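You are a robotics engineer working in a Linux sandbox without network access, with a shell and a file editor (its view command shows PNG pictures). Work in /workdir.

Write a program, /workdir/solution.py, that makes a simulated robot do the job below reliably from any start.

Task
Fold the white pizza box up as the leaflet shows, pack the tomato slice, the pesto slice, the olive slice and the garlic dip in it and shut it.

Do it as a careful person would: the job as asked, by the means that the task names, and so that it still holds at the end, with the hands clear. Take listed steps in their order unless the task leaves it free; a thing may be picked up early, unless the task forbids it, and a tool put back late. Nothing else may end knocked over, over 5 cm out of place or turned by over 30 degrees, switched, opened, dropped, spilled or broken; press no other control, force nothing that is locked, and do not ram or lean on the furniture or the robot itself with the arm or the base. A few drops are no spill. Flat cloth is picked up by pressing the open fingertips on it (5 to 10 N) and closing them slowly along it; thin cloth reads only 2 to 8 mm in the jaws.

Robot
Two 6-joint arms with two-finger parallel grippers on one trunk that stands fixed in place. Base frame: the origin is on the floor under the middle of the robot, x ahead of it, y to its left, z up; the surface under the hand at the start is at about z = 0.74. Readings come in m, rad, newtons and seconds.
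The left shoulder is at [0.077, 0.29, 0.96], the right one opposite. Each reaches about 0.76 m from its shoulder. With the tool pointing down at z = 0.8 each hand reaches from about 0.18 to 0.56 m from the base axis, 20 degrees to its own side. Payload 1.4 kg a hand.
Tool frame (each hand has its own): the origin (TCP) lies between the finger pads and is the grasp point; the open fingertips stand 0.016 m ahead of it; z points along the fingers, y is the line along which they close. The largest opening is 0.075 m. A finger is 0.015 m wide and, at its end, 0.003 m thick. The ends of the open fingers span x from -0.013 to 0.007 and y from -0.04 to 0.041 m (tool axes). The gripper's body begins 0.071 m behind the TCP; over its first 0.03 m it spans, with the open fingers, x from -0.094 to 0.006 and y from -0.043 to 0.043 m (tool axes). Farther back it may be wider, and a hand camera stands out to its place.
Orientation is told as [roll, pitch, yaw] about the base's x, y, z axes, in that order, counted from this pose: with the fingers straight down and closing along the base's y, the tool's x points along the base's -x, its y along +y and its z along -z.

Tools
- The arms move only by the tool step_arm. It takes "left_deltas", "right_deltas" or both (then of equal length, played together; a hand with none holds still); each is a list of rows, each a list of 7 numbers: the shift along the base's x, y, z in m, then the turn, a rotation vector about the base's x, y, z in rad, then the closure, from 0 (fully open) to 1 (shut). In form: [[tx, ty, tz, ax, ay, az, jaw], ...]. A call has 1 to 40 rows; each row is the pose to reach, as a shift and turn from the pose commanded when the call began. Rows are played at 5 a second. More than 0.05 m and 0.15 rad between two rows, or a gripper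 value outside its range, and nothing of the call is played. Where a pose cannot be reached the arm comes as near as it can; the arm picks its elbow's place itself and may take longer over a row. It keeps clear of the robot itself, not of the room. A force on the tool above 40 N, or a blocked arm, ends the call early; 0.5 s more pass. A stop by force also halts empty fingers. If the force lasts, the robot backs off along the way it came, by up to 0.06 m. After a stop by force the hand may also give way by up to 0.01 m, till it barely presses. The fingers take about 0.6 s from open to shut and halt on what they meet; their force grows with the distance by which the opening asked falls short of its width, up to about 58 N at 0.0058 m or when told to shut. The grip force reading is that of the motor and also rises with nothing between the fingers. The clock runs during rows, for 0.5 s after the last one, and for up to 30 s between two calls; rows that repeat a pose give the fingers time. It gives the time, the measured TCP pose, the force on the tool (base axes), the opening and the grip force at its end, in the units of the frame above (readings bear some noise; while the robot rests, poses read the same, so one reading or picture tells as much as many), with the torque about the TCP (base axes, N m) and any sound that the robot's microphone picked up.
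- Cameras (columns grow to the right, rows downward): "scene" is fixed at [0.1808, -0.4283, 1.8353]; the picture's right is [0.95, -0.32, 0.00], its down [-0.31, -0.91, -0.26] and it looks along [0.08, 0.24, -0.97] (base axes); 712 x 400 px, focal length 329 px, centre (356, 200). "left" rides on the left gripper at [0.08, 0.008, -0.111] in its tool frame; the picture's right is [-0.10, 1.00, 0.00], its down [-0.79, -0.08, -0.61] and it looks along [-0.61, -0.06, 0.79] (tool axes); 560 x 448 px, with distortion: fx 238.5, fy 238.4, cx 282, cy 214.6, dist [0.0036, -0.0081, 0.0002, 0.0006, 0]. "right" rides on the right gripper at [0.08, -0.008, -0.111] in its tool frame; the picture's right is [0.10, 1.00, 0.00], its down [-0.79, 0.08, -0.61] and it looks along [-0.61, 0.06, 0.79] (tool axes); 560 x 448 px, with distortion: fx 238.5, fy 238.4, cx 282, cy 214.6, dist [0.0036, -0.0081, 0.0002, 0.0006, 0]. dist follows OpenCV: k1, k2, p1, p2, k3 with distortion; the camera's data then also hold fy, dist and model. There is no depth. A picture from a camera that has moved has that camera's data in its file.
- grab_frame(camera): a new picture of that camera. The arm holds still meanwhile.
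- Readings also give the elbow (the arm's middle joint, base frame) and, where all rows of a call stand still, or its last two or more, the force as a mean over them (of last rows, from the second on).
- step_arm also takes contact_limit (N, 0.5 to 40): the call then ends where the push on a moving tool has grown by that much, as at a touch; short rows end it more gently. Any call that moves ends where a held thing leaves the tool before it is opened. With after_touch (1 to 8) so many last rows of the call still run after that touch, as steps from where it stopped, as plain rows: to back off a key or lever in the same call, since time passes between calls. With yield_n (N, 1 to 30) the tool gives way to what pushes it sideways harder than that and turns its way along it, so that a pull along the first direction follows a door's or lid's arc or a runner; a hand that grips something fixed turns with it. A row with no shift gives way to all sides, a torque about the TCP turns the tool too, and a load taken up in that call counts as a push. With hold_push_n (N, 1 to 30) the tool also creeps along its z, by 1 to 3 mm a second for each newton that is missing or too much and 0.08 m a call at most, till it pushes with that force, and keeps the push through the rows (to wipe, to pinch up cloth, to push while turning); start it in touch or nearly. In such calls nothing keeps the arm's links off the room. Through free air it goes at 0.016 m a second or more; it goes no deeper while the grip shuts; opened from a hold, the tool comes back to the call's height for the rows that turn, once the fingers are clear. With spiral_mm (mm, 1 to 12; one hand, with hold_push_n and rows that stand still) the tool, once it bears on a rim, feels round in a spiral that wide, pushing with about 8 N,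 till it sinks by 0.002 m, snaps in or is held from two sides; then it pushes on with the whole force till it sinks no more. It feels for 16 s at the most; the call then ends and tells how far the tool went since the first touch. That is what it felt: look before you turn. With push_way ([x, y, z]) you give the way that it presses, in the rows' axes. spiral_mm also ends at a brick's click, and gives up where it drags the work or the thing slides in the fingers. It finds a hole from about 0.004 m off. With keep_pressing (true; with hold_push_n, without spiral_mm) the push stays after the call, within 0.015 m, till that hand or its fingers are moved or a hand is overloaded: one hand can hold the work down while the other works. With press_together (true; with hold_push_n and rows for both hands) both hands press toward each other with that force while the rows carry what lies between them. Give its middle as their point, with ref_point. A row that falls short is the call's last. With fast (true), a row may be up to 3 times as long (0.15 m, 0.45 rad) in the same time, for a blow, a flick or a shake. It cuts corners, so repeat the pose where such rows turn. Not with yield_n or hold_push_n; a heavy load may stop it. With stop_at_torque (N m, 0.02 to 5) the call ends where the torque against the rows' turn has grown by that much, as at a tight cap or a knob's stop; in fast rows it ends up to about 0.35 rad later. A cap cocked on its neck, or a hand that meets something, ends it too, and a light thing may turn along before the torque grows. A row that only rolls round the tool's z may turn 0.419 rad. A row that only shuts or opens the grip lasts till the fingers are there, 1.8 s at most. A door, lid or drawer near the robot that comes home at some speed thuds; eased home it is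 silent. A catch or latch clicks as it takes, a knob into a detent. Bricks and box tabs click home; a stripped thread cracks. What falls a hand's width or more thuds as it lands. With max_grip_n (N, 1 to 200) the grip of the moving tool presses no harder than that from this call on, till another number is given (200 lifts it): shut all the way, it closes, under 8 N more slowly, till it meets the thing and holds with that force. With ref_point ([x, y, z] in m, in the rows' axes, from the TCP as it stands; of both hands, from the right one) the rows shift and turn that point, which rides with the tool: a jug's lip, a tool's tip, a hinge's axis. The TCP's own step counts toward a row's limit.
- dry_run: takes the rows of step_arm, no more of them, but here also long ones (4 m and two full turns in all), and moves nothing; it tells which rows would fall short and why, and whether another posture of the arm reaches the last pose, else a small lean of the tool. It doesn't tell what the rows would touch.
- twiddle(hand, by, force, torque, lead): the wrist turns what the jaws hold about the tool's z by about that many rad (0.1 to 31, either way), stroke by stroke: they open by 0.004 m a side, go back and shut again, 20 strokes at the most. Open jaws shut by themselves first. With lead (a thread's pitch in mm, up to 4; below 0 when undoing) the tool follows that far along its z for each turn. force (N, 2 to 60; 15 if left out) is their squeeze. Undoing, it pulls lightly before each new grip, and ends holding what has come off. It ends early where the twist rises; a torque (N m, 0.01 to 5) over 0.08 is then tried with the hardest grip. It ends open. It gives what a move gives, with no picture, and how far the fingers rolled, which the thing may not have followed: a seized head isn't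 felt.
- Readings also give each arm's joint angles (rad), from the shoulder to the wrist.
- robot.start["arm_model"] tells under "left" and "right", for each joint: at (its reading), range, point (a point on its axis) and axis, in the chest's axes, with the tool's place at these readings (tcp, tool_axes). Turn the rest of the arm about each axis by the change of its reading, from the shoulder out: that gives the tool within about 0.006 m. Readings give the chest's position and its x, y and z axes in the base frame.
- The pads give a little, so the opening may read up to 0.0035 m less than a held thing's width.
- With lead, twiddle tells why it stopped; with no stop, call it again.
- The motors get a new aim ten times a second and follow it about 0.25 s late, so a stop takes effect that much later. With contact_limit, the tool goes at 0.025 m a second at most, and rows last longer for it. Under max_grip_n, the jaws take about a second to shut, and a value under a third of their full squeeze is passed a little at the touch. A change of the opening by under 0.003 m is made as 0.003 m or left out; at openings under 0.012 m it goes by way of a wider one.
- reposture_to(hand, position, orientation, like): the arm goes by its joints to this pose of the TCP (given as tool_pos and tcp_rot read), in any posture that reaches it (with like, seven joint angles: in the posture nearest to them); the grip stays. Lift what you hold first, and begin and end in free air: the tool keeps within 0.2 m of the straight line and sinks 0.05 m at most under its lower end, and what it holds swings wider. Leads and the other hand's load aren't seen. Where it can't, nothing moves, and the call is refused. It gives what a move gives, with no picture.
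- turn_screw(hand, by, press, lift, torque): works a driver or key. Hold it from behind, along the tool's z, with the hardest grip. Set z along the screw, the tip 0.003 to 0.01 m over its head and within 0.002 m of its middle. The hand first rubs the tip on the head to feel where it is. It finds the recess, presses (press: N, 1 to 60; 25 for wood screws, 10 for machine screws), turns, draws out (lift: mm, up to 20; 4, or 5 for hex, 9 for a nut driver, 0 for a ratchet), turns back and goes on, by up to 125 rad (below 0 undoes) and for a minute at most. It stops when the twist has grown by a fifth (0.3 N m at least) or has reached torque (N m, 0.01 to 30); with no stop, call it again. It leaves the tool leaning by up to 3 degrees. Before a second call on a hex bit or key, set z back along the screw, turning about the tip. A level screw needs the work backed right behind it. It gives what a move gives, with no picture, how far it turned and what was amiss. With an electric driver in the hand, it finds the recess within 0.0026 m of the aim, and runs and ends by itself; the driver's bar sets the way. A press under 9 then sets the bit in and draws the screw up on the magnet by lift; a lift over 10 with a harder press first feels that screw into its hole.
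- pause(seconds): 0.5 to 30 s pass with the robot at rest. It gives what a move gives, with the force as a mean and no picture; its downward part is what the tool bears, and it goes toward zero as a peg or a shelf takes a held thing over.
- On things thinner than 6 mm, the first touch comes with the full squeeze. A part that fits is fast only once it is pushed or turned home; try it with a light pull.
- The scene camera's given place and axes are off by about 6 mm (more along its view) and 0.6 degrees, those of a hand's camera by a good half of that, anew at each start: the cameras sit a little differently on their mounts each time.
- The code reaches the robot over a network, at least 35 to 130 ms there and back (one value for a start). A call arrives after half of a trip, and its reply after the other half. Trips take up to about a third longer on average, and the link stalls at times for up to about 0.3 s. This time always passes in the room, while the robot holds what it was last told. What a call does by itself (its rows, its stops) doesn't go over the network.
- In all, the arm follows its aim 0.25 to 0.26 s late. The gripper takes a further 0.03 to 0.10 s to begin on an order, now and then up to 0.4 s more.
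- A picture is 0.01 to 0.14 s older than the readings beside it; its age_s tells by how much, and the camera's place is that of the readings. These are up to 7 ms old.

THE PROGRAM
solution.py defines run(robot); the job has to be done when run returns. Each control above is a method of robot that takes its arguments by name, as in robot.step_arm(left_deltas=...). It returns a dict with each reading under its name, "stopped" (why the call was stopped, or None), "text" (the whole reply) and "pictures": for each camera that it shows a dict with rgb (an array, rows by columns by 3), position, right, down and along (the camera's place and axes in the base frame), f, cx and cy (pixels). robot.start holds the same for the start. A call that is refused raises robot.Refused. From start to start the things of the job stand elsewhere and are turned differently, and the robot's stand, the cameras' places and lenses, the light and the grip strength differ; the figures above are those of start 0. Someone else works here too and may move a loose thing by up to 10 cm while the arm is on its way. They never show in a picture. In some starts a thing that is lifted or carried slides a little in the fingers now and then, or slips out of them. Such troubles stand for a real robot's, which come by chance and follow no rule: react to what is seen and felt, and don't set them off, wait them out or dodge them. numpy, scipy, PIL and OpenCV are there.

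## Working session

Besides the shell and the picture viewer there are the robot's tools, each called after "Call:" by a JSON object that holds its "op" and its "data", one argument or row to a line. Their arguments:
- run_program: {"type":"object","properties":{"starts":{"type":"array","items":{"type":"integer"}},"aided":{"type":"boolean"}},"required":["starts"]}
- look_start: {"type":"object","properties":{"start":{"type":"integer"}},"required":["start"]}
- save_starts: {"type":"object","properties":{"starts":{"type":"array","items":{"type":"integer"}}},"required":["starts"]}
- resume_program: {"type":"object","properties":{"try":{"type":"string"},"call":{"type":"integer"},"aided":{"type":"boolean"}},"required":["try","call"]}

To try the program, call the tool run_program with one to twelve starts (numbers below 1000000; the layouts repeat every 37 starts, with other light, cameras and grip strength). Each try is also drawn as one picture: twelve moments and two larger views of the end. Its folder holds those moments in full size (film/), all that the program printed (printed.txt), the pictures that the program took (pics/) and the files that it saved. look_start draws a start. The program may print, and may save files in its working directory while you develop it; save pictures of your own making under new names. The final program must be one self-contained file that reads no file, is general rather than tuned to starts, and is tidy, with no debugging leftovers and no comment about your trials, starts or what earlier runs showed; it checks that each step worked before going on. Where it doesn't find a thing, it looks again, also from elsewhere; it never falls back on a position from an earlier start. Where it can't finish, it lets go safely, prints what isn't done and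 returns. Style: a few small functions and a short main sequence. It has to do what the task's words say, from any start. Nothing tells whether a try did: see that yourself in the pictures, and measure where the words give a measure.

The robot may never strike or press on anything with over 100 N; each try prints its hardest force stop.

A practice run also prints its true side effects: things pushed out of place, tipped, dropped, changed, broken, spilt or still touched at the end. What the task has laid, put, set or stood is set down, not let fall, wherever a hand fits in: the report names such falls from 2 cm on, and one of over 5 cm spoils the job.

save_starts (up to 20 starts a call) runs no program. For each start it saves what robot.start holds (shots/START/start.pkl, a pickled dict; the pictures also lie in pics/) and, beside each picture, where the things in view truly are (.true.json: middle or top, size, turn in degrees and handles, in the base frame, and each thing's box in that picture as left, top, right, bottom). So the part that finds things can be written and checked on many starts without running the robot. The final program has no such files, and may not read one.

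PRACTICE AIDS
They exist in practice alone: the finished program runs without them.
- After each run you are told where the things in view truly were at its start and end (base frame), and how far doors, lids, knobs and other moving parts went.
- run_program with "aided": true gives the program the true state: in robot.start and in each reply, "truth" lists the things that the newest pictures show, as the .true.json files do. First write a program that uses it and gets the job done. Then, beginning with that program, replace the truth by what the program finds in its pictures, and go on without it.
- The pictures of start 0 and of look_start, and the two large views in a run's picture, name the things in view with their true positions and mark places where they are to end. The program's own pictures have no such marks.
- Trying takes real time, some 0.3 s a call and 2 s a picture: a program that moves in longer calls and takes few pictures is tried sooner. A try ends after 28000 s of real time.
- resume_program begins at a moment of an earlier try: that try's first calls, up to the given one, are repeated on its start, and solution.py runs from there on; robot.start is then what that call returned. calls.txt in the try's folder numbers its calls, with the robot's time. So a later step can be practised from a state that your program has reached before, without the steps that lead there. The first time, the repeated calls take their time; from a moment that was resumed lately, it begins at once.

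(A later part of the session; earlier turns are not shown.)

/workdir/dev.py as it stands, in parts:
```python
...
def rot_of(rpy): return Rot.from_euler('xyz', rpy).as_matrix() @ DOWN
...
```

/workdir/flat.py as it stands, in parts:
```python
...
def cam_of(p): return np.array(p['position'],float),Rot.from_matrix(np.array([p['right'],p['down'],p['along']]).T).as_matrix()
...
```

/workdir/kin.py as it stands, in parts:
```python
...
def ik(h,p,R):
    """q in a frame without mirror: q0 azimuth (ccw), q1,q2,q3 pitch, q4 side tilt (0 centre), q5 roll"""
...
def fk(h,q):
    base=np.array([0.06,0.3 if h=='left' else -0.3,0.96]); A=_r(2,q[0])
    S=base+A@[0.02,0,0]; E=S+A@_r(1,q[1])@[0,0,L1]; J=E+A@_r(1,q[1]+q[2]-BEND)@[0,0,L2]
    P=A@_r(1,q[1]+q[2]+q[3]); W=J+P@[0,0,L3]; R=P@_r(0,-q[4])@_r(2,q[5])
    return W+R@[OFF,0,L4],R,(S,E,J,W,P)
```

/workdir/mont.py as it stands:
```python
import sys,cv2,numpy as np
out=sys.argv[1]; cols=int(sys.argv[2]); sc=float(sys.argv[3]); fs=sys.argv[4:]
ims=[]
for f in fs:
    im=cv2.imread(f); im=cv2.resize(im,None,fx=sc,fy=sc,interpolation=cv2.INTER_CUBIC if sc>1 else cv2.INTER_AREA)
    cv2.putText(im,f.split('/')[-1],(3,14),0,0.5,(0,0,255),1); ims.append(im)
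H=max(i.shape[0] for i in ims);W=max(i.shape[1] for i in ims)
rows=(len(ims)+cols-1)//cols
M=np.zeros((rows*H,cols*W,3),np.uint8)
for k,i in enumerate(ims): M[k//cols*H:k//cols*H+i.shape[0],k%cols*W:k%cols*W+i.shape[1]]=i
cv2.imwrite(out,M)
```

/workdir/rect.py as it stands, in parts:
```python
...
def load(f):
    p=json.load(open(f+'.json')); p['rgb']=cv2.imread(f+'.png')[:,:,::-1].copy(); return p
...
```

```bash
cd /workdir && cat > st1.py <<'EOF'
from kin import *; from dev import *
L=pickle.load(open('runs/027_start3/stiff.pkl','rb'))
def jac(h,q):
    p,R,_=fk(h,q); J=np.zeros((6,6))
    for i in range(6):
        e=np.zeros(6); e[i]=1e-6; p1,R1,_=fk(h,q+e); J[:3,i]=(p1-p)/1e-6; J[3:,i]=Rot.from_matrix(R1@R.T).as_rotvec()/1e-6
    return J
X=[];Y=[]
print(L[0][2].keys())
for p,R,r,st in L:
    if st: continue
    qc=ik('right',p,R)[0]; q=ik('right',np.array(r['right_tool_pos']),rot_of(r['right_tcp_rot']))[0]
    tau=jac('right',q).T@np.r_[r['right_force'],r['right_torque']]
    print(np.degrees(q-qc).round(2),tau.round(2),r['right_force']); X.append(q-qc); Y.append(tau)
X=np.array(X);Y=np.array(Y)
for i in range(6):
    A=np.c_[X[:,i],np.ones(len(X))]; c=np.linalg.lstsq(A,Y[:,i],rcond=None)[0]; print(i,c,np.std(A@c-Y[:,i]))
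EOF
python3 st1.py
```

```text
dict_keys(['right_tool_pos', 'right_tcp_rot', 'right_force', 'right_torque', 'right_finger_gap', 'right_grip_force', 'right_joint angles', 'right_elbow'])
[ 0.14 -0.06  0.13 -0.48 -0.05  0.01] [ 0.17 -0.03  0.19  0.2   0.09  0.05] [-0.8, 0.4, 0.5]
[-0.02 -0.22  0.16 -0.2  -0.11 -0.15] [0.01 0.12 0.25 0.15 0.01 0.01] [-0.6, -0.1, 0.0]
[-0.04 -0.51  0.08  0.12 -0.   -0.16] [ 0.21 -2.23 -1.65 -0.18  0.23  0.1 ] [1.6, 1.3, 6.2]
[-0.07 -0.95 -0.39  1.46  0.3  -0.3 ] [-0.32 -5.26 -2.7   0.54  0.11 -0.06] [1.0, -0.8, 16.9]
[-0.1  -0.92 -0.01  2.77  0.93 -0.06] [ 0.06 -4.42 -1.66  0.93  0.27  0.03] [-1.3, -0.1, 15.0]
[-0.27 -0.78 -0.61  2.46 -1.47 -0.79] [-1.32 -6.85 -3.84  0.45 -0.39 -0.12] [3.2, -3.1, 21.1]
[-0.05 -1.15 -0.43 -0.06 -0.51 -0.36] [-0.65 -6.99 -4.28  0.06  0.   -0.05] [3.2, -1.1, 21.3]
[ 0.23 -1.03 -0.19  0.48  1.87  0.35] [ 0.03 -5.42 -2.76  0.53  0.41  0.05] [0.5, 0.3, 17.5]
[ 0.01 -1.08 -0.25  1.29  0.41 -0.29] [-0.51 -4.47 -2.29  0.43  0.04  0.01] [0.9, -1.2, 14.3]
[-0.06  0.26 -0.14 -0.23  0.27 -0.35] [-0.11  0.31  0.2   0.   -0.07  0.01] [0.0, -0.3, -0.9]
[-0.11 -0.18 -0.09  0.04 -0.23 -0.03] [-0.12 -0.06 -0.49 -0.34 -0.07  0.02] [1.6, 0.1, -0.5]
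[-0.09  0.06 -0.05 -0.16  0.08  0.02] [ 0.27 -0.13 -0.01  0.04  0.11  0.04] [-0.3, 0.8, 0.5]
[-0.33 -0.3   0.18  0.09  0.11  0.01] [ 0.05 -0.59  0.17  0.4   0.17  0.02] [-1.4, -0.3, 3.0]
[-0.56 -0.55 -0.26  1.39  1.19 -0.07] [-1.76 -4.84 -1.74  0.77  0.27 -0.01] [-1.3, -6.1, 17.4]
[-0.31 -0.52 -0.14  3.19  1.28  0.18] [-0.81 -3.46 -0.77  0.98  0.43  0.05] [-2.3, -3.3, 13.3]
[-0.59 -0.87 -0.19  1.85  0.37 -0.48] [-2.43 -5.26 -2.81  0.15 -0.07 -0.05] [1.7, -7.3, 16.9]
[-0.25 -0.73 -0.23 -0.94  1.61  0.3 ] [-1.21 -3.27 -2.5  -0.48  0.15  0.06] [3.1, -2.9, 9.2]
[ 0.05 -0.38  0.04 -0.26  3.28  0.88] [ 0.68 -0.98 -0.09  0.31  0.69  0.12] [-1.4, 1.8, 4.0]
[-0.3  -0.44 -0.29  1.1   1.85  0.08] [-1.61 -4.26 -1.7   0.53  0.23 -0.03] [-0.6, -5.5, 14.9]
[-0.21  0.05  0.24 -0.19  0.43 -0.08] [-0.21  0.04  0.08  0.05 -0.07 -0.02] [-0.1, -0.7, 0.0]
[ 0.08  0.15 -0.33  0.57  0.2   0.26] [ 0.21 -0.05 -0.3  -0.2   0.13  0.05] [0.4, 1.0, -0.4]
[-0.11 -0.3   0.03  0.45  0.28  0.08] [0.04 0.25 0.41 0.2  0.1  0.07] [-0.9, -0.1, -0.3]
[ 0.04 -0.35 -0.38  0.56 -1.07 -0.07] [ 1.08 -2.95 -0.62  0.16 -0.33  0.04] [-5.5, 1.8, 12.7]
[ 0.26 -0.71 -0.51  0.21 -2.84 -0.28] [ 1.85 -5.48 -1.05  0.21 -0.89 -0.1 ] [-9.9, 2.5, 23.3]
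[-0.41 -0.23 -0.18 -1.29 -4.58 -1.64] [-1.25 -3.17 -1.61 -0.45 -1.51 -0.35] [1.6, -3.6, 11.0]
[-0.33  0.16 -0.47 -3.65 -3.61 -1.51] [-0.58 -1.85 -1.84 -0.77 -0.6  -0.11] [3.2, -0.4, 4.7]
[ 0.17 -0.46 -0.52 -2.64 -1.72 -0.51] [ 2.3  -5.56 -2.4  -0.71 -0.53 -0.16] [-6.8, 5.2, 20.6]
[-0.11 -0.28 -0.39 -1.83 -3.28 -1.58] [ 0.19 -4.11 -1.6  -0.41 -1.13 -0.22] [-2.9, -0.5, 15.3]
[-0.05  0.51  0.01  0.27  0.64 -0.29] [-0.04  0.28  0.3   0.1   0.01  0.  ] [-0.3, -0.3, -0.8]
[ 0.57 -0.61  2.56 -3.13 -0.48 -0.28] [ 0.04  0.49  0.53  0.19  0.01 -0.05] [-0.6, -0.1, -1.3]
[ 0.71 -0.53  2.43 -2.91 -0.5  -0.09] [-0.04 -0.21 -0.04  0.05 -0.03 -0.01] [-0.2, -0.2, 0.9]
[ 0.71 -1.58  2.19 -1.3  -0.63 -0.1 ] [ 0.28 -7.6  -3.02  0.53 -0.25 -0.09] [-5.3, -0.9, 29.4]
[ 0.14  1.04  0.11 -0.27 -0.23  0.07] [-0.14  0.24  0.25  0.07 -0.06 -0.04] [-0.1, -0.6, -0.7]
[ 0.3   1.41  1.18 -2.8  -0.58  0.13] [ 0.21 -0.12 -0.59 -0.28  0.14 -0.01] [1.2, 1.2, -0.6]
[ 0.34  1.39  0.95 -2.9  -0.93 -0.05] [ 0.04 -0.92 -0.02 -0.09 -0.4  -0.09] [-1.5, -0.5, 4.4]
[ 0.51  1.51  0.83 -5.04 -3.46 -0.71] [ 0.7  -2.47 -0.27 -0.41 -0.82 -0.18] [-4.5, 0.8, 11.0]
[ 0.48  1.23  0.69 -5.73 -4.67 -1.32] [ 1.06 -3.29 -0.52 -0.69 -0.99 -0.24] [-5.6, 1.5, 13.9]
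[ 0.49  1.19  0.82 -5.93 -4.79 -1.31] [ 1.07 -2.54 -0.16 -0.45 -0.77 -0.17] [-5.7, 1.6, 11.0]
[ 0.09  1.46  0.78 -6.3  -5.4  -1.91] [-1.16 -1.86 -0.57 -0.46 -1.27 -0.29] [1.4, -3.3, 7.1]
[ 0.33  1.68  0.36 -7.4  -4.21 -1.74] [-0.68 -2.19 -2.03 -1.04 -0.88 -0.35] [4.5, -0.6, 5.6]
[ 0.43  1.16  0.39 -6.82 -2.98 -1.3 ] [ 1.3  -2.67 -1.38 -0.95 -0.35 -0.21] [-2.5, 3.4, 9.2]
[ 0.29  1.26  0.55 -6.13 -4.41 -1.8 ] [-1.02 -2.18 -0.89 -0.68 -1.21 -0.28] [1.5, -2.9, 7.8]
[-0.06  1.31  1.37 -3.25 -0.46 -0.56] [-0.06  0.19  0.13  0.06  0.01  0.03] [0.0, -0.1, -0.7]
0 [98.4767 -0.1748] 0.7348658190486117
1 [78.5067 -2.4646] 1.9937986065072808
2 [33.4807 -1.1987] 1.143503095420549
3 [8.2902 0.1684] 0.27894217109222424
4 [13.1643 -0.0076] 0.16974366249471984
5 [9.3174 0.0089] 0.05203958360006166
```

```bash
cd /workdir
ls runs/026_start3/pics runs/023_start3/pics runs/021_start3/pics runs/021_start3/film | head -60; python3 mont.py v/a.png 3 1 $(ls runs/026_start3/pics/*right.png | tail -3) $(ls runs/023_start3/pics/*right.png | tail -3)
```

```text
runs/021_start3/film:
00_0s.png
01_0s.png
02_6s.png
03_6s.png
04_12s.png
05_12s.png
06_18s.png
07_18s.png
08_24s.png
09_24s.png
10_29s.png
11_29s.png

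runs/021_start3/pics:
000_left.json
000_left.png
000_right.json
000_right.png
000_scene.json
000_scene.png
003_right.json
003_right.png
016_right.json
016_right.png
020_right.json
020_right.png

runs/023_start3/pics:
000_left.json
000_left.png
000_right.json
000_right.png
000_scene.json
000_scene.png
012_right.json
012_right.png
025_right.json
025_right.png
037_right.json
037_right.png

runs/026_start3/pics:
000_left.json
000_left.png
000_right.json
000_right.png
000_scene.json
000_scene.png
012_right.json
012_right.png
022_right.json
022_right.png
033_right.json
033_right.png
```

View /workdir/v/a.png

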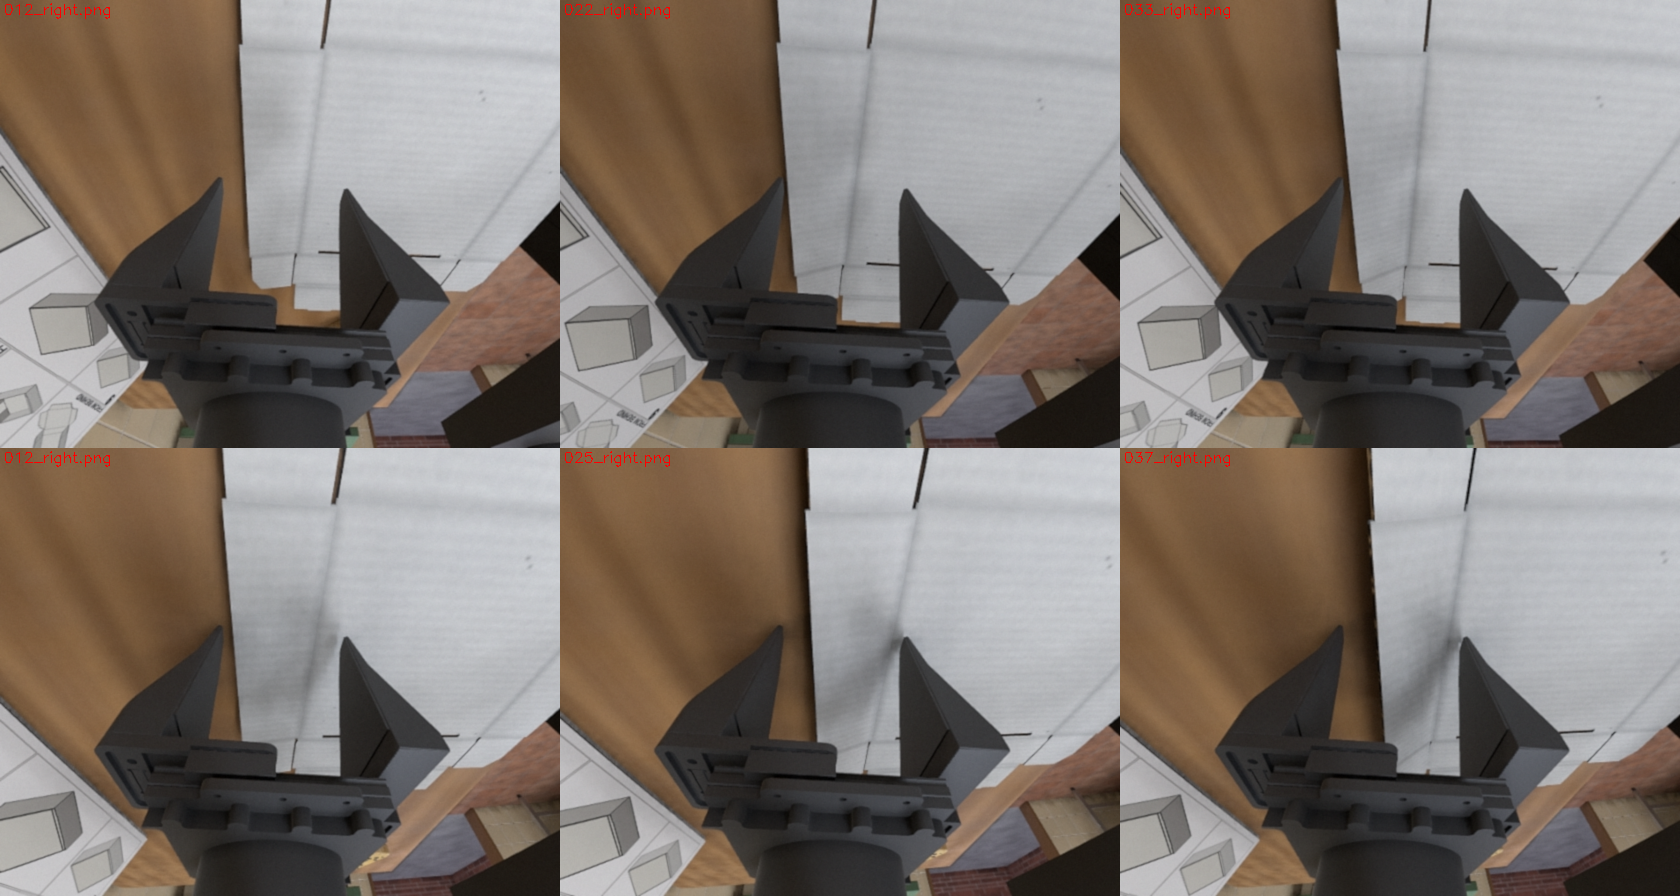

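```bash
cd /workdir && cat cal1.py cal2.py cal3.py; ls runs/012_start16 runs/012_start3; time python3 cal4.py runs/012_start3 runs/012_start16 2>&1 | grep -v '^   '
```

```text
from flat import *; from dev import *; import sys
model=outline(); acc=0;wt=0; allr={}
X,Y=np.meshgrid(np.arange(160,-160,-0.4),np.arange(230,-400,-0.4),indexing='ij'); G=np.stack([X,Y,X*0+3],-1)/1000
for run in sys.argv[1:]:
    c,a,start,data=pickle.load(open(run+'/calib.pkl','rb')); out=[]
    for h,r in data[:-1]:
        p=r['pictures'][h]; C,R=cam_of(p); C=(C-c)@rz(a); R=rz(a).T@R
        C1,R1,o=fit(p,C,R,model)
        good=(abs(o['r'])<1).mean(); print(h,len(o['r']),round(good,2),np.median(abs(o['r'])).round(2),((C1-C)*1000).round(1),np.degrees(Rot.from_matrix(R1@R.T).as_rotvec()).round(1),(np.sqrt(np.diag(np.linalg.inv(o['A'])))[:3]*1000).round(1))
        out.append((h,{k:v for k,v in r.items() if k!='pictures'},C,R,C1,R1,o['A'],good))
        if good>0.6 and len(o['r'])>80:
            uv=proj(p,C1,R1,G).astype(np.float32); im=cv2.remap(p['rgb'],uv[...,0],uv[...,1],cv2.INTER_LINEAR).astype(float)
            w=((uv[...,0]>1)&(uv[...,0]<558)&(uv[...,1]>1)&(uv[...,1]<175))/np.linalg.norm(G-C1,axis=-1)**6
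            acc=acc+im*w[...,None]; wt=wt+w
    pickle.dump((c,a,out),open(run+'/fit.pkl','wb'))
im=(acc/(wt[...,None]+1e-9)).astype(np.uint8)[:,:,::-1].copy(); cv2.imwrite('v/tex.png',im)
for q in model[0]*1000: cv2.circle(im,(int((230-q[1])/.4),int((160-q[0])/.4)),1,(0,0,255),-1)
cv2.imwrite('v/a.png',im)
from kin import *; from kin import _r; from dev import *; import sys
from scipy.optimize import least_squares
from flat import cam_of
def qof(h,Cw,Rw):
    C,R=cam_of(start['pictures'][h]); p=np.array(start[h+'_tool_pos']); Rt=rot_of(start[h+'_tcp_rot'])
    R1=Rw@R.T@Rt
    return ik(h,Cw-R1@Rt.T@(C-p),R1)[0]
def grav(h,q):
    p,R,(S,E,J,W,P)=fk(h,q); ax=_r(2,q[0])@[0,1,0]
    ms=[(1.5,(S+E)/2),(1.0,(E+J)/2),(0.5,J),(0.4,W+P@[0.03,0,0]),(0.8,W+R@[0.01,0,0.08])]
    tq=lambda o,a,k: sum(np.cross(c-o,[0,0,-9.8*m])@a for m,c in ms[k:])
    return np.array([0,tq(S,ax,0),tq(E,ax,1),tq(J,ax,3),tq(W,P@[-1,0,0],4),0])
for run in sys.argv[1:]:
  c,a,out=pickle.load(open(run+'/fit.pkl','rb'))
  start=pickle.load(open(run+'/calib.pkl','rb'))[2]
  for mode in ('off','off+g','off+g+s','off+g+s+b'):
    for h in ('right','left'):
        D=[];prev=None
        for hh,r,C,R,C1,R1,A,good in out:
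            if hh!=h: continue
            Cw=c+rz(a)@C; Rw=rz(a)@R; q=qof(h,Cw,Rw); p,Rt,_=fk(h,q)
            sg=np.sign(q-prev) if prev is not None else q*0; prev=q
            if good>0.75: D.append((q,Rt.T@(Cw-p),Rt.T@Rw,C1,R1,np.linalg.cholesky(np.linalg.inv(np.linalg.inv(A)+np.diag([1e-6]*3+[1e-5]*3))).T,grav(h,q),sg))
        def res(x,show=False):
            o=[];e=[]
            for q,ct,Rc,C1,R1,L,g,sg in D:
                dq=x[:6]+('g' in mode)*x[12:18]*g+('s' in mode)*x[18:24]*(q-[0,1,1.3,0.8,0,0])+('b' in mode)*x[24:30]*sg
                p,Rt,_=fk(h,q+dq); C=(p+Rt@(ct+x[6:9])-c-[x[30],x[31],0])@rz(a+x[32]); R=rz(a+x[32]).T@Rt@rv(x[9:12])@Rc
                d=np.r_[C-C1,Rot.from_matrix(R@R1.T).as_rotvec()]; o.append(L@d)
                tip=Rc.T@(np.array([0,0,0.015])-ct); e.append(np.r_[(C+R@tip-C1-R1@tip)*1000,np.degrees(d[3:])])
            if show: return np.array(e)
            return np.r_[np.concatenate(o),x/np.r_[[0.04]*6,[0.004]*3,[0.007]*3,[0.01]*6,[0.02]*6,[0.01]*6,0.0004,0.0004,0.005]]
        s=least_squares(res,np.zeros(33),loss='soft_l1',f_scale=2); x=s.x; e=res(x,1)
        print(run[-7:],mode,h,'rms',np.sqrt((e**2).mean(0)).round(2),'off',np.degrees(x[:6]).round(1),'cam',(x[6:9]*1e3).round(1),np.degrees(x[9:12]).round(1))
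        if mode=='off+g+s+b': print('      g',np.degrees(x[12:18]).round(2),'s',x[18:24].round(3),'b',np.degrees(x[24:30]).round(2))
from kin import *; from kin import _r; from dev import *; import sys
from scipy.optimize import least_squares
from flat import cam_of
def qof(h,Cw,Rw):
    C,R=cam_of(start['pictures'][h]); p=np.array(start[h+'_tool_pos']); Rt=rot_of(start[h+'_tcp_rot'])
    R1=Rw@R.T@Rt
    return ik(h,Cw-R1@Rt.T@(C-p),R1)[0]
def grav(h,q):
    p,R,(S,E,J,W,P)=fk(h,q); ax=_r(2,q[0])@[0,1,0]
    ms=[(1.5,(S+E)/2),(1.0,(E+J)/2),(0.5,J),(0.4,W+P@[0.03,0,0]),(0.8,W+R@[0.01,0,0.08])]
    tq=lambda o,a,k: sum(np.cross(c-o,[0,0,-9.8*m])@a for m,c in ms[k:])
    return np.array([0,tq(S,ax,0),tq(E,ax,1),tq(J,ax,3),tq(W,P@[-1,0,0],4),0])
for run in sys.argv[2:]:
  c,a,out=pickle.load(open(run+'/fit.pkl','rb'))
  start=pickle.load(open(run+'/calib.pkl','rb'))[2]
  for mode in ('off+g+s+b',):
    for h in ('right','left'):
        D=[];prev=None
        for hh,r,C,R,C1,R1,A,good in out:
            if hh!=h: continue
            Cw=c+rz(a)@C; Rw=rz(a)@R; q=qof(h,Cw,Rw); p,Rt,_=fk(h,q)
            sg=np.sign(q-prev) if prev is not None else q*0; prev=q
            if good>0.75: D.append((q,Rt.T@(Cw-p),Rt.T@Rw,C1,R1,np.linalg.cholesky(np.linalg.inv(np.linalg.inv(A)+np.diag([1e-6]*3+[1e-5]*3))).T,grav(h,q),sg))
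        def res(x,show=False):
            o=[];e=[]
            for q,ct,Rc,C1,R1,L,g,sg in D:
                dq=x[:6]+('g' in mode)*x[12:18]*g+('s' in mode)*x[18:24]*np.tanh(g/float(sys.argv[1]))+('b' in mode)*x[24:30]*sg
                p,Rt,_=fk(h,q+dq); C=(p+Rt@(ct+x[6:9])-c-[x[30],x[31],0])@rz(a+x[32]); R=rz(a+x[32]).T@Rt@rv(x[9:12])@Rc
                d=np.r_[C-C1,Rot.from_matrix(R@R1.T).as_rotvec()]; o.append(L@d)
                tip=Rc.T@(np.array([0,0,0.015])-ct); e.append(np.r_[(C+R@tip-C1-R1@tip)*1000,np.degrees(d[3:])])
            if show: return np.array(e)
            return np.r_[np.concatenate(o),x/np.r_[[0.04]*6,[0.004]*3,[0.007]*3,[0.01]*6,[0.02]*6,[0.01]*6,0.0004,0.0004,0.005]]
        s=least_squares(res,np.zeros(33),loss='soft_l1',f_scale=2); x=s.x; e=res(x,1)
        print(run[-7:],mode,h,'rms',np.sqrt((e**2).mean(0)).round(2),'off',np.degrees(x[:6]).round(1),'cam',(x[6:9]*1e3).round(1),np.degrees(x[9:12]).round(1))
        if mode=='off+g+s+b': print('      g',np.degrees(x[12:18]).round(2),'s',np.degrees(x[18:24]).round(2),'b',np.degrees(x[24:30]).round(2))

        if len(sys.argv)==3:
            for k in np.argsort([d[6][3] for d in D]): print(D[k][0].round(2),D[k][6][3:5].round(2),D[k][7],e[k].round(1))
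runs/012_start16:
calib.pkl
calls.txt
film
film.png
fit.pkl
pics
printed.txt
solution.py

runs/012_start3:
calib.pkl
calls.txt
film
film.png
fit.pkl
pics
printed.txt
solution.py
_start3 base right 87 rms [1.99 1.51 1.31 0.38 0.53 0.32] off [-0.5  1.3  0.4 -0.7  1.2  1.6] cam [-0.1  0.3 -2.1] g [-0.    0.02  0.06  0.51  1.03 -0.  ]
_start3 base left 92 rms [0.96 1.21 0.92 0.11 0.26 0.13] off [ 0.3 -0.5  0.9 -1.8 -2.  -1.3] cam [ 5.1 -1.2 -2. ] g [0.   0.05 0.06 0.58 0.37 0.  ]
_start3 axes right 85 rms [2.01 1.49 1.3  0.39 0.52 0.32] off [-0.5  1.3  0.3 -0.3  1.   1.5] cam [-0.1  0.4 -2.2] g [-0.    0.01  0.06  0.51  1.03  0.  ]
_start3 axes left 86 rms [0.95 1.04 0.93 0.11 0.27 0.14] off [ 0.3 -0.3  0.9 -0.9 -1.8 -1.2] cam [ 5.  -1.2 -2.5] g [ 0.    0.05  0.04  0.6   0.49 -0.  ]
_start3 axes+t right 79 rms [1.94 1.51 1.34 0.37 0.53 0.33] off [-0.4  0.8  0.2 -0.3  1.   1.5] cam [-0.2  0.6 -3.5] g [-0.    0.03  0.09  0.49  0.73  0.  ]
_start3 axes+t left 68 rms [0.93 0.88 0.85 0.1  0.26 0.13] off [ 0.5  0.3  0.1 -1.3 -1.8 -1.2] cam [ 4.9 -1.  -2. ] g [ 0.    0.03  0.07  0.48  0.57 -0.  ]
_start3 axes+t+sin right 71 rms [1.82 1.44 1.33 0.38 0.52 0.31] off [-0.6  1.   1.  -1.1  1.2  1.4] cam [-0.1  0.7 -2.7] g [-0.   -0.04 -0.02  0.61  0.09 -0.  ]
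_start3 axes+t+sin left 65 rms [0.91 0.86 0.82 0.1  0.26 0.13] off [ 0.1  0.4  0.1 -1.5 -2.4 -1.2] cam [ 4.9 -1.  -1.6] g [0.   0.03 0.12 0.42 0.15 0.  ]
_start3 sin right 250 rms [2.06 1.78 2.04 0.84 0.71 0.34] off [-0.3 -1.5  2.6 -2.   3.7  1.2] cam [ 0.8  1.  -4.3] g [-0.   -0.02 -0.11  1.16  0.04 -0.  ]
_start3 sin left 169 rms [1.29 1.24 1.76 0.15 0.38 0.25] off [ 0.3 -2.3  3.2 -2.2 -2.  -1. ] cam [ 4.7 -2.  -1.6] g [ 0.    0.06 -0.08  0.71  0.27 -0.  ]
start16 base right 93 rms [2.06 1.15 1.14 0.34 0.6  0.27] off [ 0.3  1.  -0.1 -0.7  0.  -2.5] cam [ 5.1  0.3 -9.4] g [-0.    0.03  0.1   0.44  0.94 -0.  ]
start16 base left 87 rms [0.94 0.99 0.77 0.35 0.32 0.16] off [-0.1  1.  -0.2 -0.6 -0.4  1.4] cam [ 0.8  0.5 -2.6] g [0.   0.01 0.08 0.55 0.55 0.  ]
start16 axes right 90 rms [2.02 1.18 1.1  0.34 0.58 0.26] off [ 0.2  1.1 -0.2 -0.3 -0.1 -2.4] cam [ 5.2  0.3 -9.7] g [0.   0.03 0.1  0.4  0.89 0.  ]
start16 axes left 80 rms [0.96 0.98 0.71 0.35 0.29 0.15] off [-0.3  0.9 -0.2 -1.2 -0.4  1.5] cam [ 0.8  0.9 -2.4] g [-0.    0.01  0.12  0.53  0.53 -0.  ]
start16 axes+t right 87 rms [2.02 1.23 1.07 0.34 0.59 0.26] off [ 0.1  0.7 -0.4 -0.4 -0.1 -2.4] cam [  5.1   0.4 -10.6] g [-0.    0.04  0.12  0.36  0.68 -0.  ]
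start16 axes+t left 75 rms [0.86 0.99 0.7  0.35 0.26 0.14] off [ 0.2  0.8 -0.3 -0.4 -0.5  1.5] cam [ 0.8  0.8 -1.7] g [-0.   -0.    0.11  0.41  0.49 -0.  ]
start16 axes+t+sin right 80 rms [1.97 1.25 0.97 0.36 0.57 0.29] off [ 0.   0.9  0.4 -1.2 -0.  -2.5] cam [  5.1   0.5 -10.4] g [ 0.   -0.01 -0.07  0.81  0.15 -0.  ]
start16 axes+t+sin left 70 rms [0.83 0.99 0.69 0.35 0.28 0.12] off [ 0.4  0.5 -0.4 -0.7 -1.3  1.6] cam [ 0.7  0.9 -1.4] g [ 0.   -0.03  0.18  0.07  0.09  0.  ]
start16 sin right 190 rms [2.16 1.28 1.36 0.64 0.77 0.28] off [ 0.5 -1.2  1.3 -1.6  0.7 -2.8] cam [  5.4   0.8 -10.9] g [-0.    0.04 -0.05  0.99 -0.04  0.  ]
start16 sin left 175 rms [1.   1.29 1.83 0.34 0.39 0.23] off [ 0.5 -2.9 -0.3 -1.  -1.8  1.8] cam [ 0.9 -0.5 -1.3] g [ 0.    0.15  0.22  0.43 -0.17 -0.  ]
real	0m46.816s
user	1m6.902s
sys	0m0.225s
```

```bash
cd /workdir && python3 - <<'EOF'
import pickle,numpy as np
for s in range(0,20,3):
    r=pickle.load(open(f'shots/{s}/start.pkl','rb')); print(s,[ (k,r[k]) for k in r if k.startswith('chest')], r['pictures']['scene']['position'], r['pictures']['scene']['f'], r['pictures']['scene']['rgb'].shape)
print(r.keys()); print({k:v for k,v in r['pictures']['left'].items() if k!='rgb'}); print({k:v for k,v in r['pictures']['scene'].items() if k!='rgb'})
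EOF
python3 mont.py v/a.png 4 0.65 shots/{0,1,2,4,5,6,7,9,10,11,13,14,15,17,18,19}/pics/000_scene.png
```

```text
0 [('chest position', [-0.0, 0.0, 0.9599]), ('chest axes', [[1.0, -0.0004, 0.0], [0.0004, 1.0, 0.0], [0.0, 0.0, 1.0]])] [ 0.1808 -0.4283  1.8353] 328.9 (400, 712, 3)
3 [('chest position', [0.0, -0.0002, 0.9601]), ('chest axes', [[1.0, -0.0004, 0.0], [0.0004, 1.0, 0.0], [0.0, 0.0, 1.0]])] [ 0.2424 -0.1316  1.8764] 428.7 (400, 712, 3)
6 [('chest position', [0.0002, -0.0001, 0.9602]), ('chest axes', [[1.0, -0.0004, 0.0], [0.0004, 1.0, 0.0], [0.0, 0.0, 1.0]])] [ 0.1601 -0.0957  1.8558] 549.5 (400, 712, 3)
9 [('chest position', [0.0, 0.0001, 0.9599]), ('chest axes', [[1.0, -0.0004, 0.0], [0.0004, 1.0, 0.0], [0.0, 0.0, 1.0]])] [ 0.2499 -0.3443  1.9122] 400.9 (400, 712, 3)
12 [('chest position', [-0.0, -0.0002, 0.9599]), ('chest axes', [[1.0, -0.0004, 0.0], [0.0004, 1.0, 0.0], [0.0, 0.0, 1.0]])] [ 0.2108 -0.2941  1.8818] 381.3 (400, 712, 3)
15 [('chest position', [0.0, 0.0, 0.9601]), ('chest axes', [[1.0, -0.0004, 0.0], [0.0004, 1.0, 0.0], [0.0, 0.0, 1.0]])] [ 0.1165 -0.327   1.9126] 516.6 (400, 712, 3)
18 [('chest position', [0.0001, -0.0, 0.96]), ('chest axes', [[1.0, -0.0004, 0.0], [0.0004, 1.0, 0.0], [0.0, 0.0, 1.0]])] [ 0.1093 -0.23    1.879 ] 545.7 (400, 712, 3)
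dict_keys(['stopped', 'text', 'time', 'left_tool_pos', 'left_tcp_rot', 'left_force', 'left_torque', 'left_finger_gap', 'left_grip_force', 'left_joint angles', 'left_elbow', 'right_tool_pos', 'right_tcp_rot', 'right_force', 'right_torque', 'right_finger_gap', 'right_grip_force', 'right_joint angles', 'right_elbow', 'chest position', 'chest axes', 'pictures', 'arm_model'])
{'position': array([0.1834, 0.0752, 1.0955]), 'right': array([ 0.1012,  0.9949, -0.0073]), 'down': array([ 0.7894, -0.0758,  0.6092]), 'along': array([ 0.6055, -0.0674, -0.793 ]), 'f': 238.5, 'cx': 282.0, 'cy': 214.6, 'fy': 238.4, 'dist': array([ 0.0036, -0.0081,  0.0002,  0.0006,  0.    ]), 'model': 'radial', 'age_s': 0.044}
{'position': array([ 0.1093, -0.23  ,  1.879 ]), 'right': array([ 0.0689, -0.9976,  0.    ]), 'down': array([-0.9804, -0.0678, -0.1851]), 'along': array([ 0.1846,  0.0128, -0.9827]), 'f': 545.7, 'cx': 356.0, 'cy': 200.0, 'age_s': 0.06}
```

View /workdir/v/tex.png

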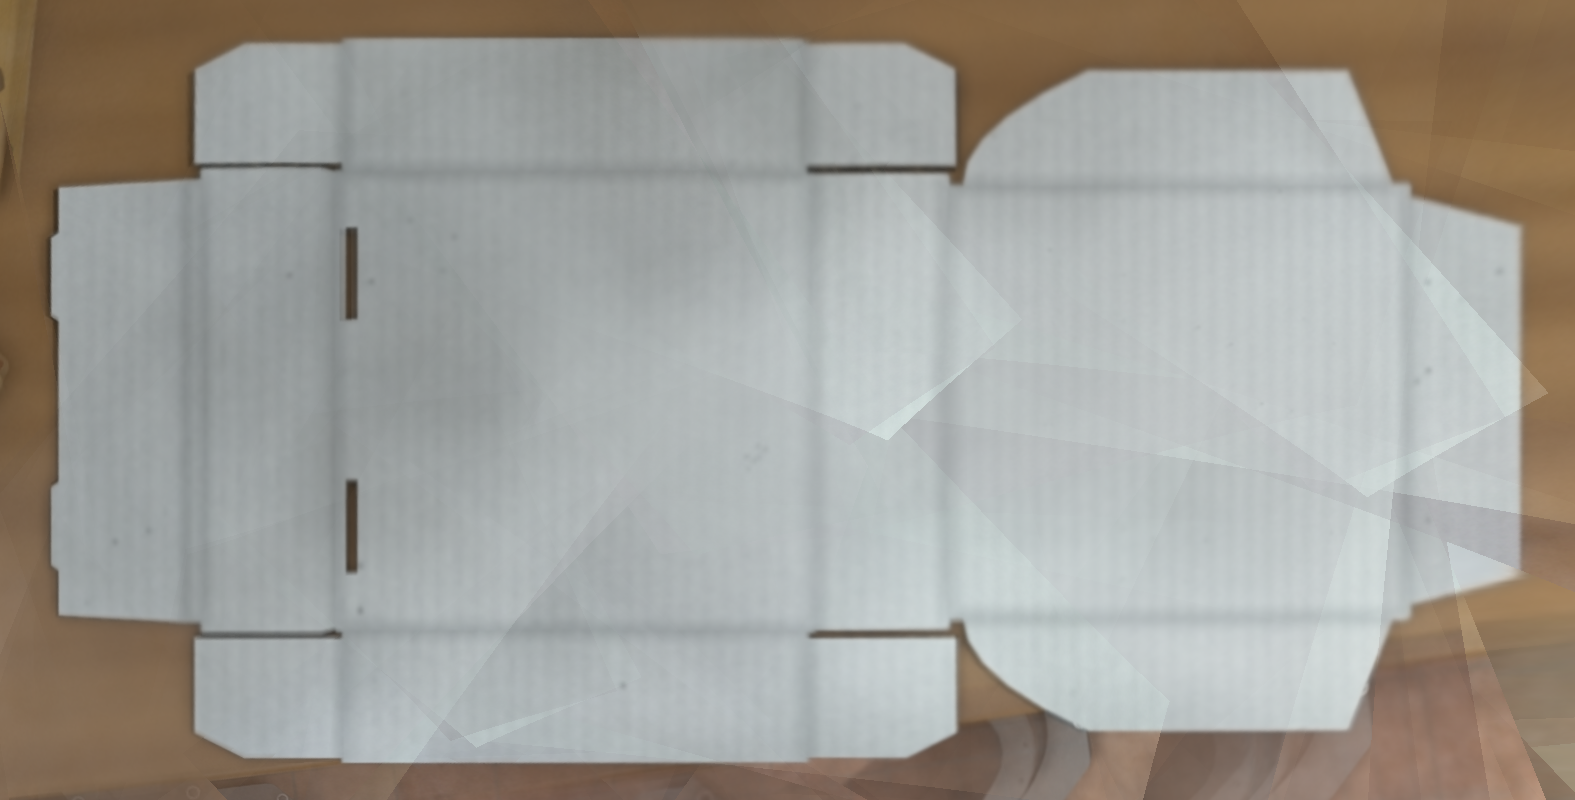

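View /workdir/v/a.png

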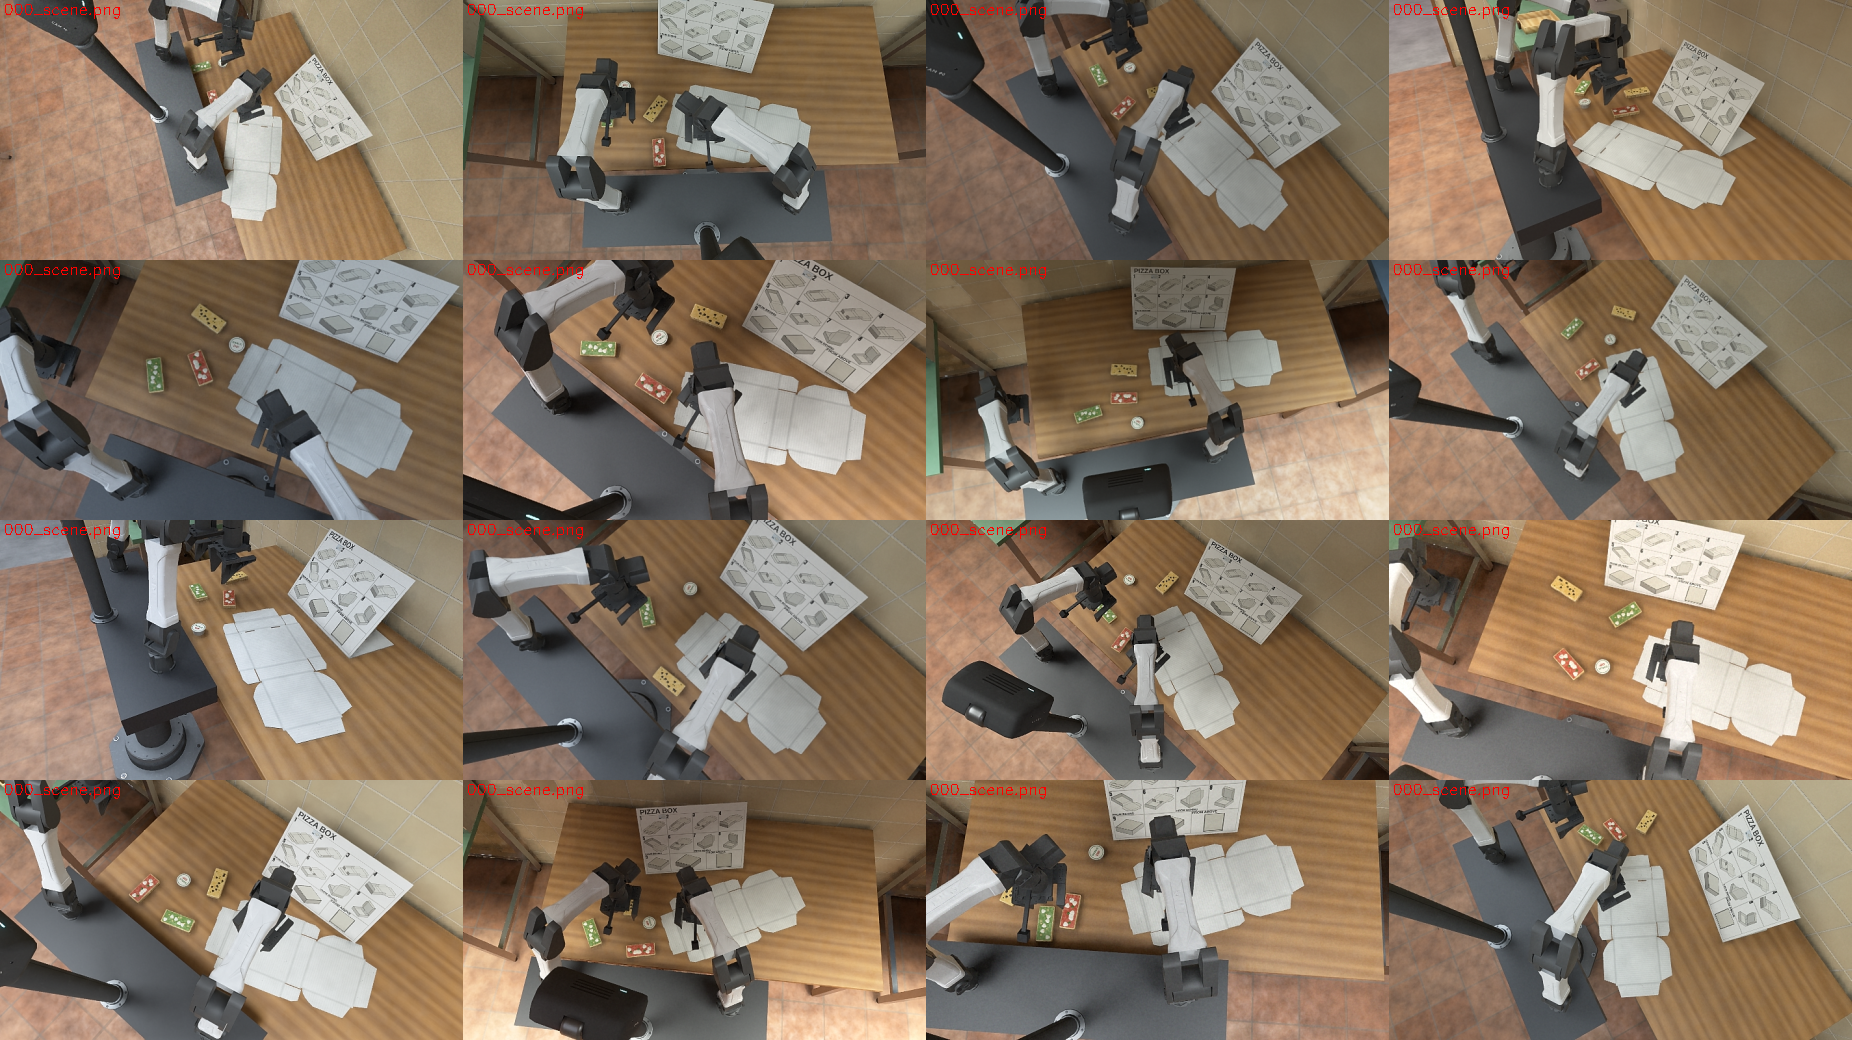

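```bash
cd /workdir && time python3 mount.py; python3 - <<'EOF'
import pickle,numpy as np
from dev import *; from flat import cam_of
for s in (0,3,7):
  r=pickle.load(open(f'shots/{s}/start.pkl','rb'))
  for h in ('left','right'):
    C,R=cam_of(r['pictures'][h]); p=np.array(r[h+'_tool_pos']); Rt=rot_of(r[h+'_tcp_rot']); q=r['pictures'][h]
    print(s,h,(Rt.T@(C-p)*1000).round(1),Rot.from_matrix(Rt.T@R).as_rotvec(),q['f'],q['cx'],q['cy'],q['dist'],r[h+'_finger_gap'])
EOF
```

```text
[[-50.2  39.5 -41. ]
 [ -8.3  37.7   8.2]
 [  5.   38.9  14.9]
 [  5.   41.9  15.4]
 [  5.   46.4 -11.8]
 [  5.   64.5 -54.2]
 [  5.   64.  -62.4]
 [  5.   52.6 -71.1]]
mean [ 0.93  0.66 -1.65 -0.   -0.08 -0.01] sd [2.87 1.72 3.32 0.12 0.07 0.18] good [0.6 0.6 0.6 0.6 0.7 0.6 0.6 0.6 0.7 0.6 0.6 0.6 0.5 0.6 0.7 0.6 0.6 0.6 0.6 0.6 0.7 0.6 0.6 0.6 0.7 0.6 0.7 0.6 0.5 0.7 0.6 0.6 0.7 0.7 0.7 0.7 0.7 0.6 0.7
 0.6]
mean [ 0.05  0.67  0.47 -0.03  0.03  0.02] sd [2.85 1.7  3.46 0.3  0.06 0.08] good [0.7 0.7 0.6 0.6 0.7 0.7 0.7 0.7 0.8 0.7 0.5 0.6 0.7 0.6 0.7 0.6 0.6 0.7 0.6 0.7 0.7 0.7 0.7 0.7 0.8 0.7 0.7 0.6 0.6 0.7 0.7 0.6 0.7 0.7 0.7 0.7 0.7 0.6 0.7
 0.7]
mean [ 0.26  0.54  0.53 -0.04  0.02 -0.01] sd [2.89 1.68 3.41 0.32 0.08 0.08] good [0.8 0.7 0.7 0.7 0.7 0.7 0.7 0.7 0.8 0.7 0.5 0.7 0.7 0.7 0.6 0.7 0.5 0.6 0.6 0.7 0.7 0.7 0.8 0.7 0.7 0.7 0.7 0.7 0.6 0.7 0.6 0.7 0.7 0.7 0.7 0.7 0.7 0.7 0.7
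 0.7]
mean [ 0.15  0.56  0.26 -0.05  0.05 -0.01] sd [2.85 1.77 3.21 0.32 0.09 0.09] good [0.8 0.8 0.7 0.7 0.7 0.7 0.7 0.8 0.7 0.7 0.4 0.7 0.7 0.7 0.4 0.7 0.6 0.7 0.7 0.8 0.7 0.7 0.7 0.7 0.7 0.7 0.7 0.7 0.6 0.7 0.6 0.7 0.8 0.4 0.7 0.8 0.8 0.7 0.8
 0.7]
[[145.8, 34.4, 259.9], [-11.0, 39.4, 19.2], [1.4, 38.8, 21.5], [3.0, 42.7, 21.1], [-1.5, 50.4, -2.2], [-1.8, 68.4, -44.1], [6.0, 62.8, -62.3], [-6.1, 54.1, -68.0]]
[[ 5.7 -0.4 -1.8  0.3 -0.  -0. ]
 [ 0.1 -1.  -1.7 -0.2 -0.  -0.1]
 [ 1.1  1.3 -2.6  0.4  0.1 -0.1]
 [ 3.1  1.9 -1.9 -0.1  0.   0.2]]
0 left [  79.3    8.  -111.1] [-0.4993 -0.545   1.6027] 238.5 282.0 214.6 [ 0.0036 -0.0081  0.0002  0.0006  0.    ] 0.075
0 right [  79.9   -7.9 -112. ] [-0.5363 -0.4809  1.4163] 238.5 282.0 214.6 [ 0.0036 -0.0081  0.0002  0.0006  0.    ] 0.075
3 left [  81.5    7.6 -111.4] [-0.4949 -0.5472  1.602 ] 238.5 282.0 214.6 [ 0.0036 -0.0081  0.0002  0.0006  0.    ] 0.0749
3 right [  80.7   -8.  -112.1] [-0.5342 -0.4836  1.4154] 238.5 282.0 214.6 [ 0.0036 -0.0081  0.0002  0.0006  0.    ] 0.0749
7 left [  80.7    6.7 -111.4] [-0.4957 -0.5478  1.6017] 238.5 282.0 214.6 [ 0.0036 -0.0081  0.0002  0.0006  0.    ] 0.0749
7 right [  80.6   -8.1 -111.7] [-0.5318 -0.4849  1.4163] 238.5 282.0 214.6 [ 0.0036 -0.0081  0.0002  0.0006  0.    ] 0.0749
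real	0m8.776s
user	0m13.322s
sys	0m0.112s
```

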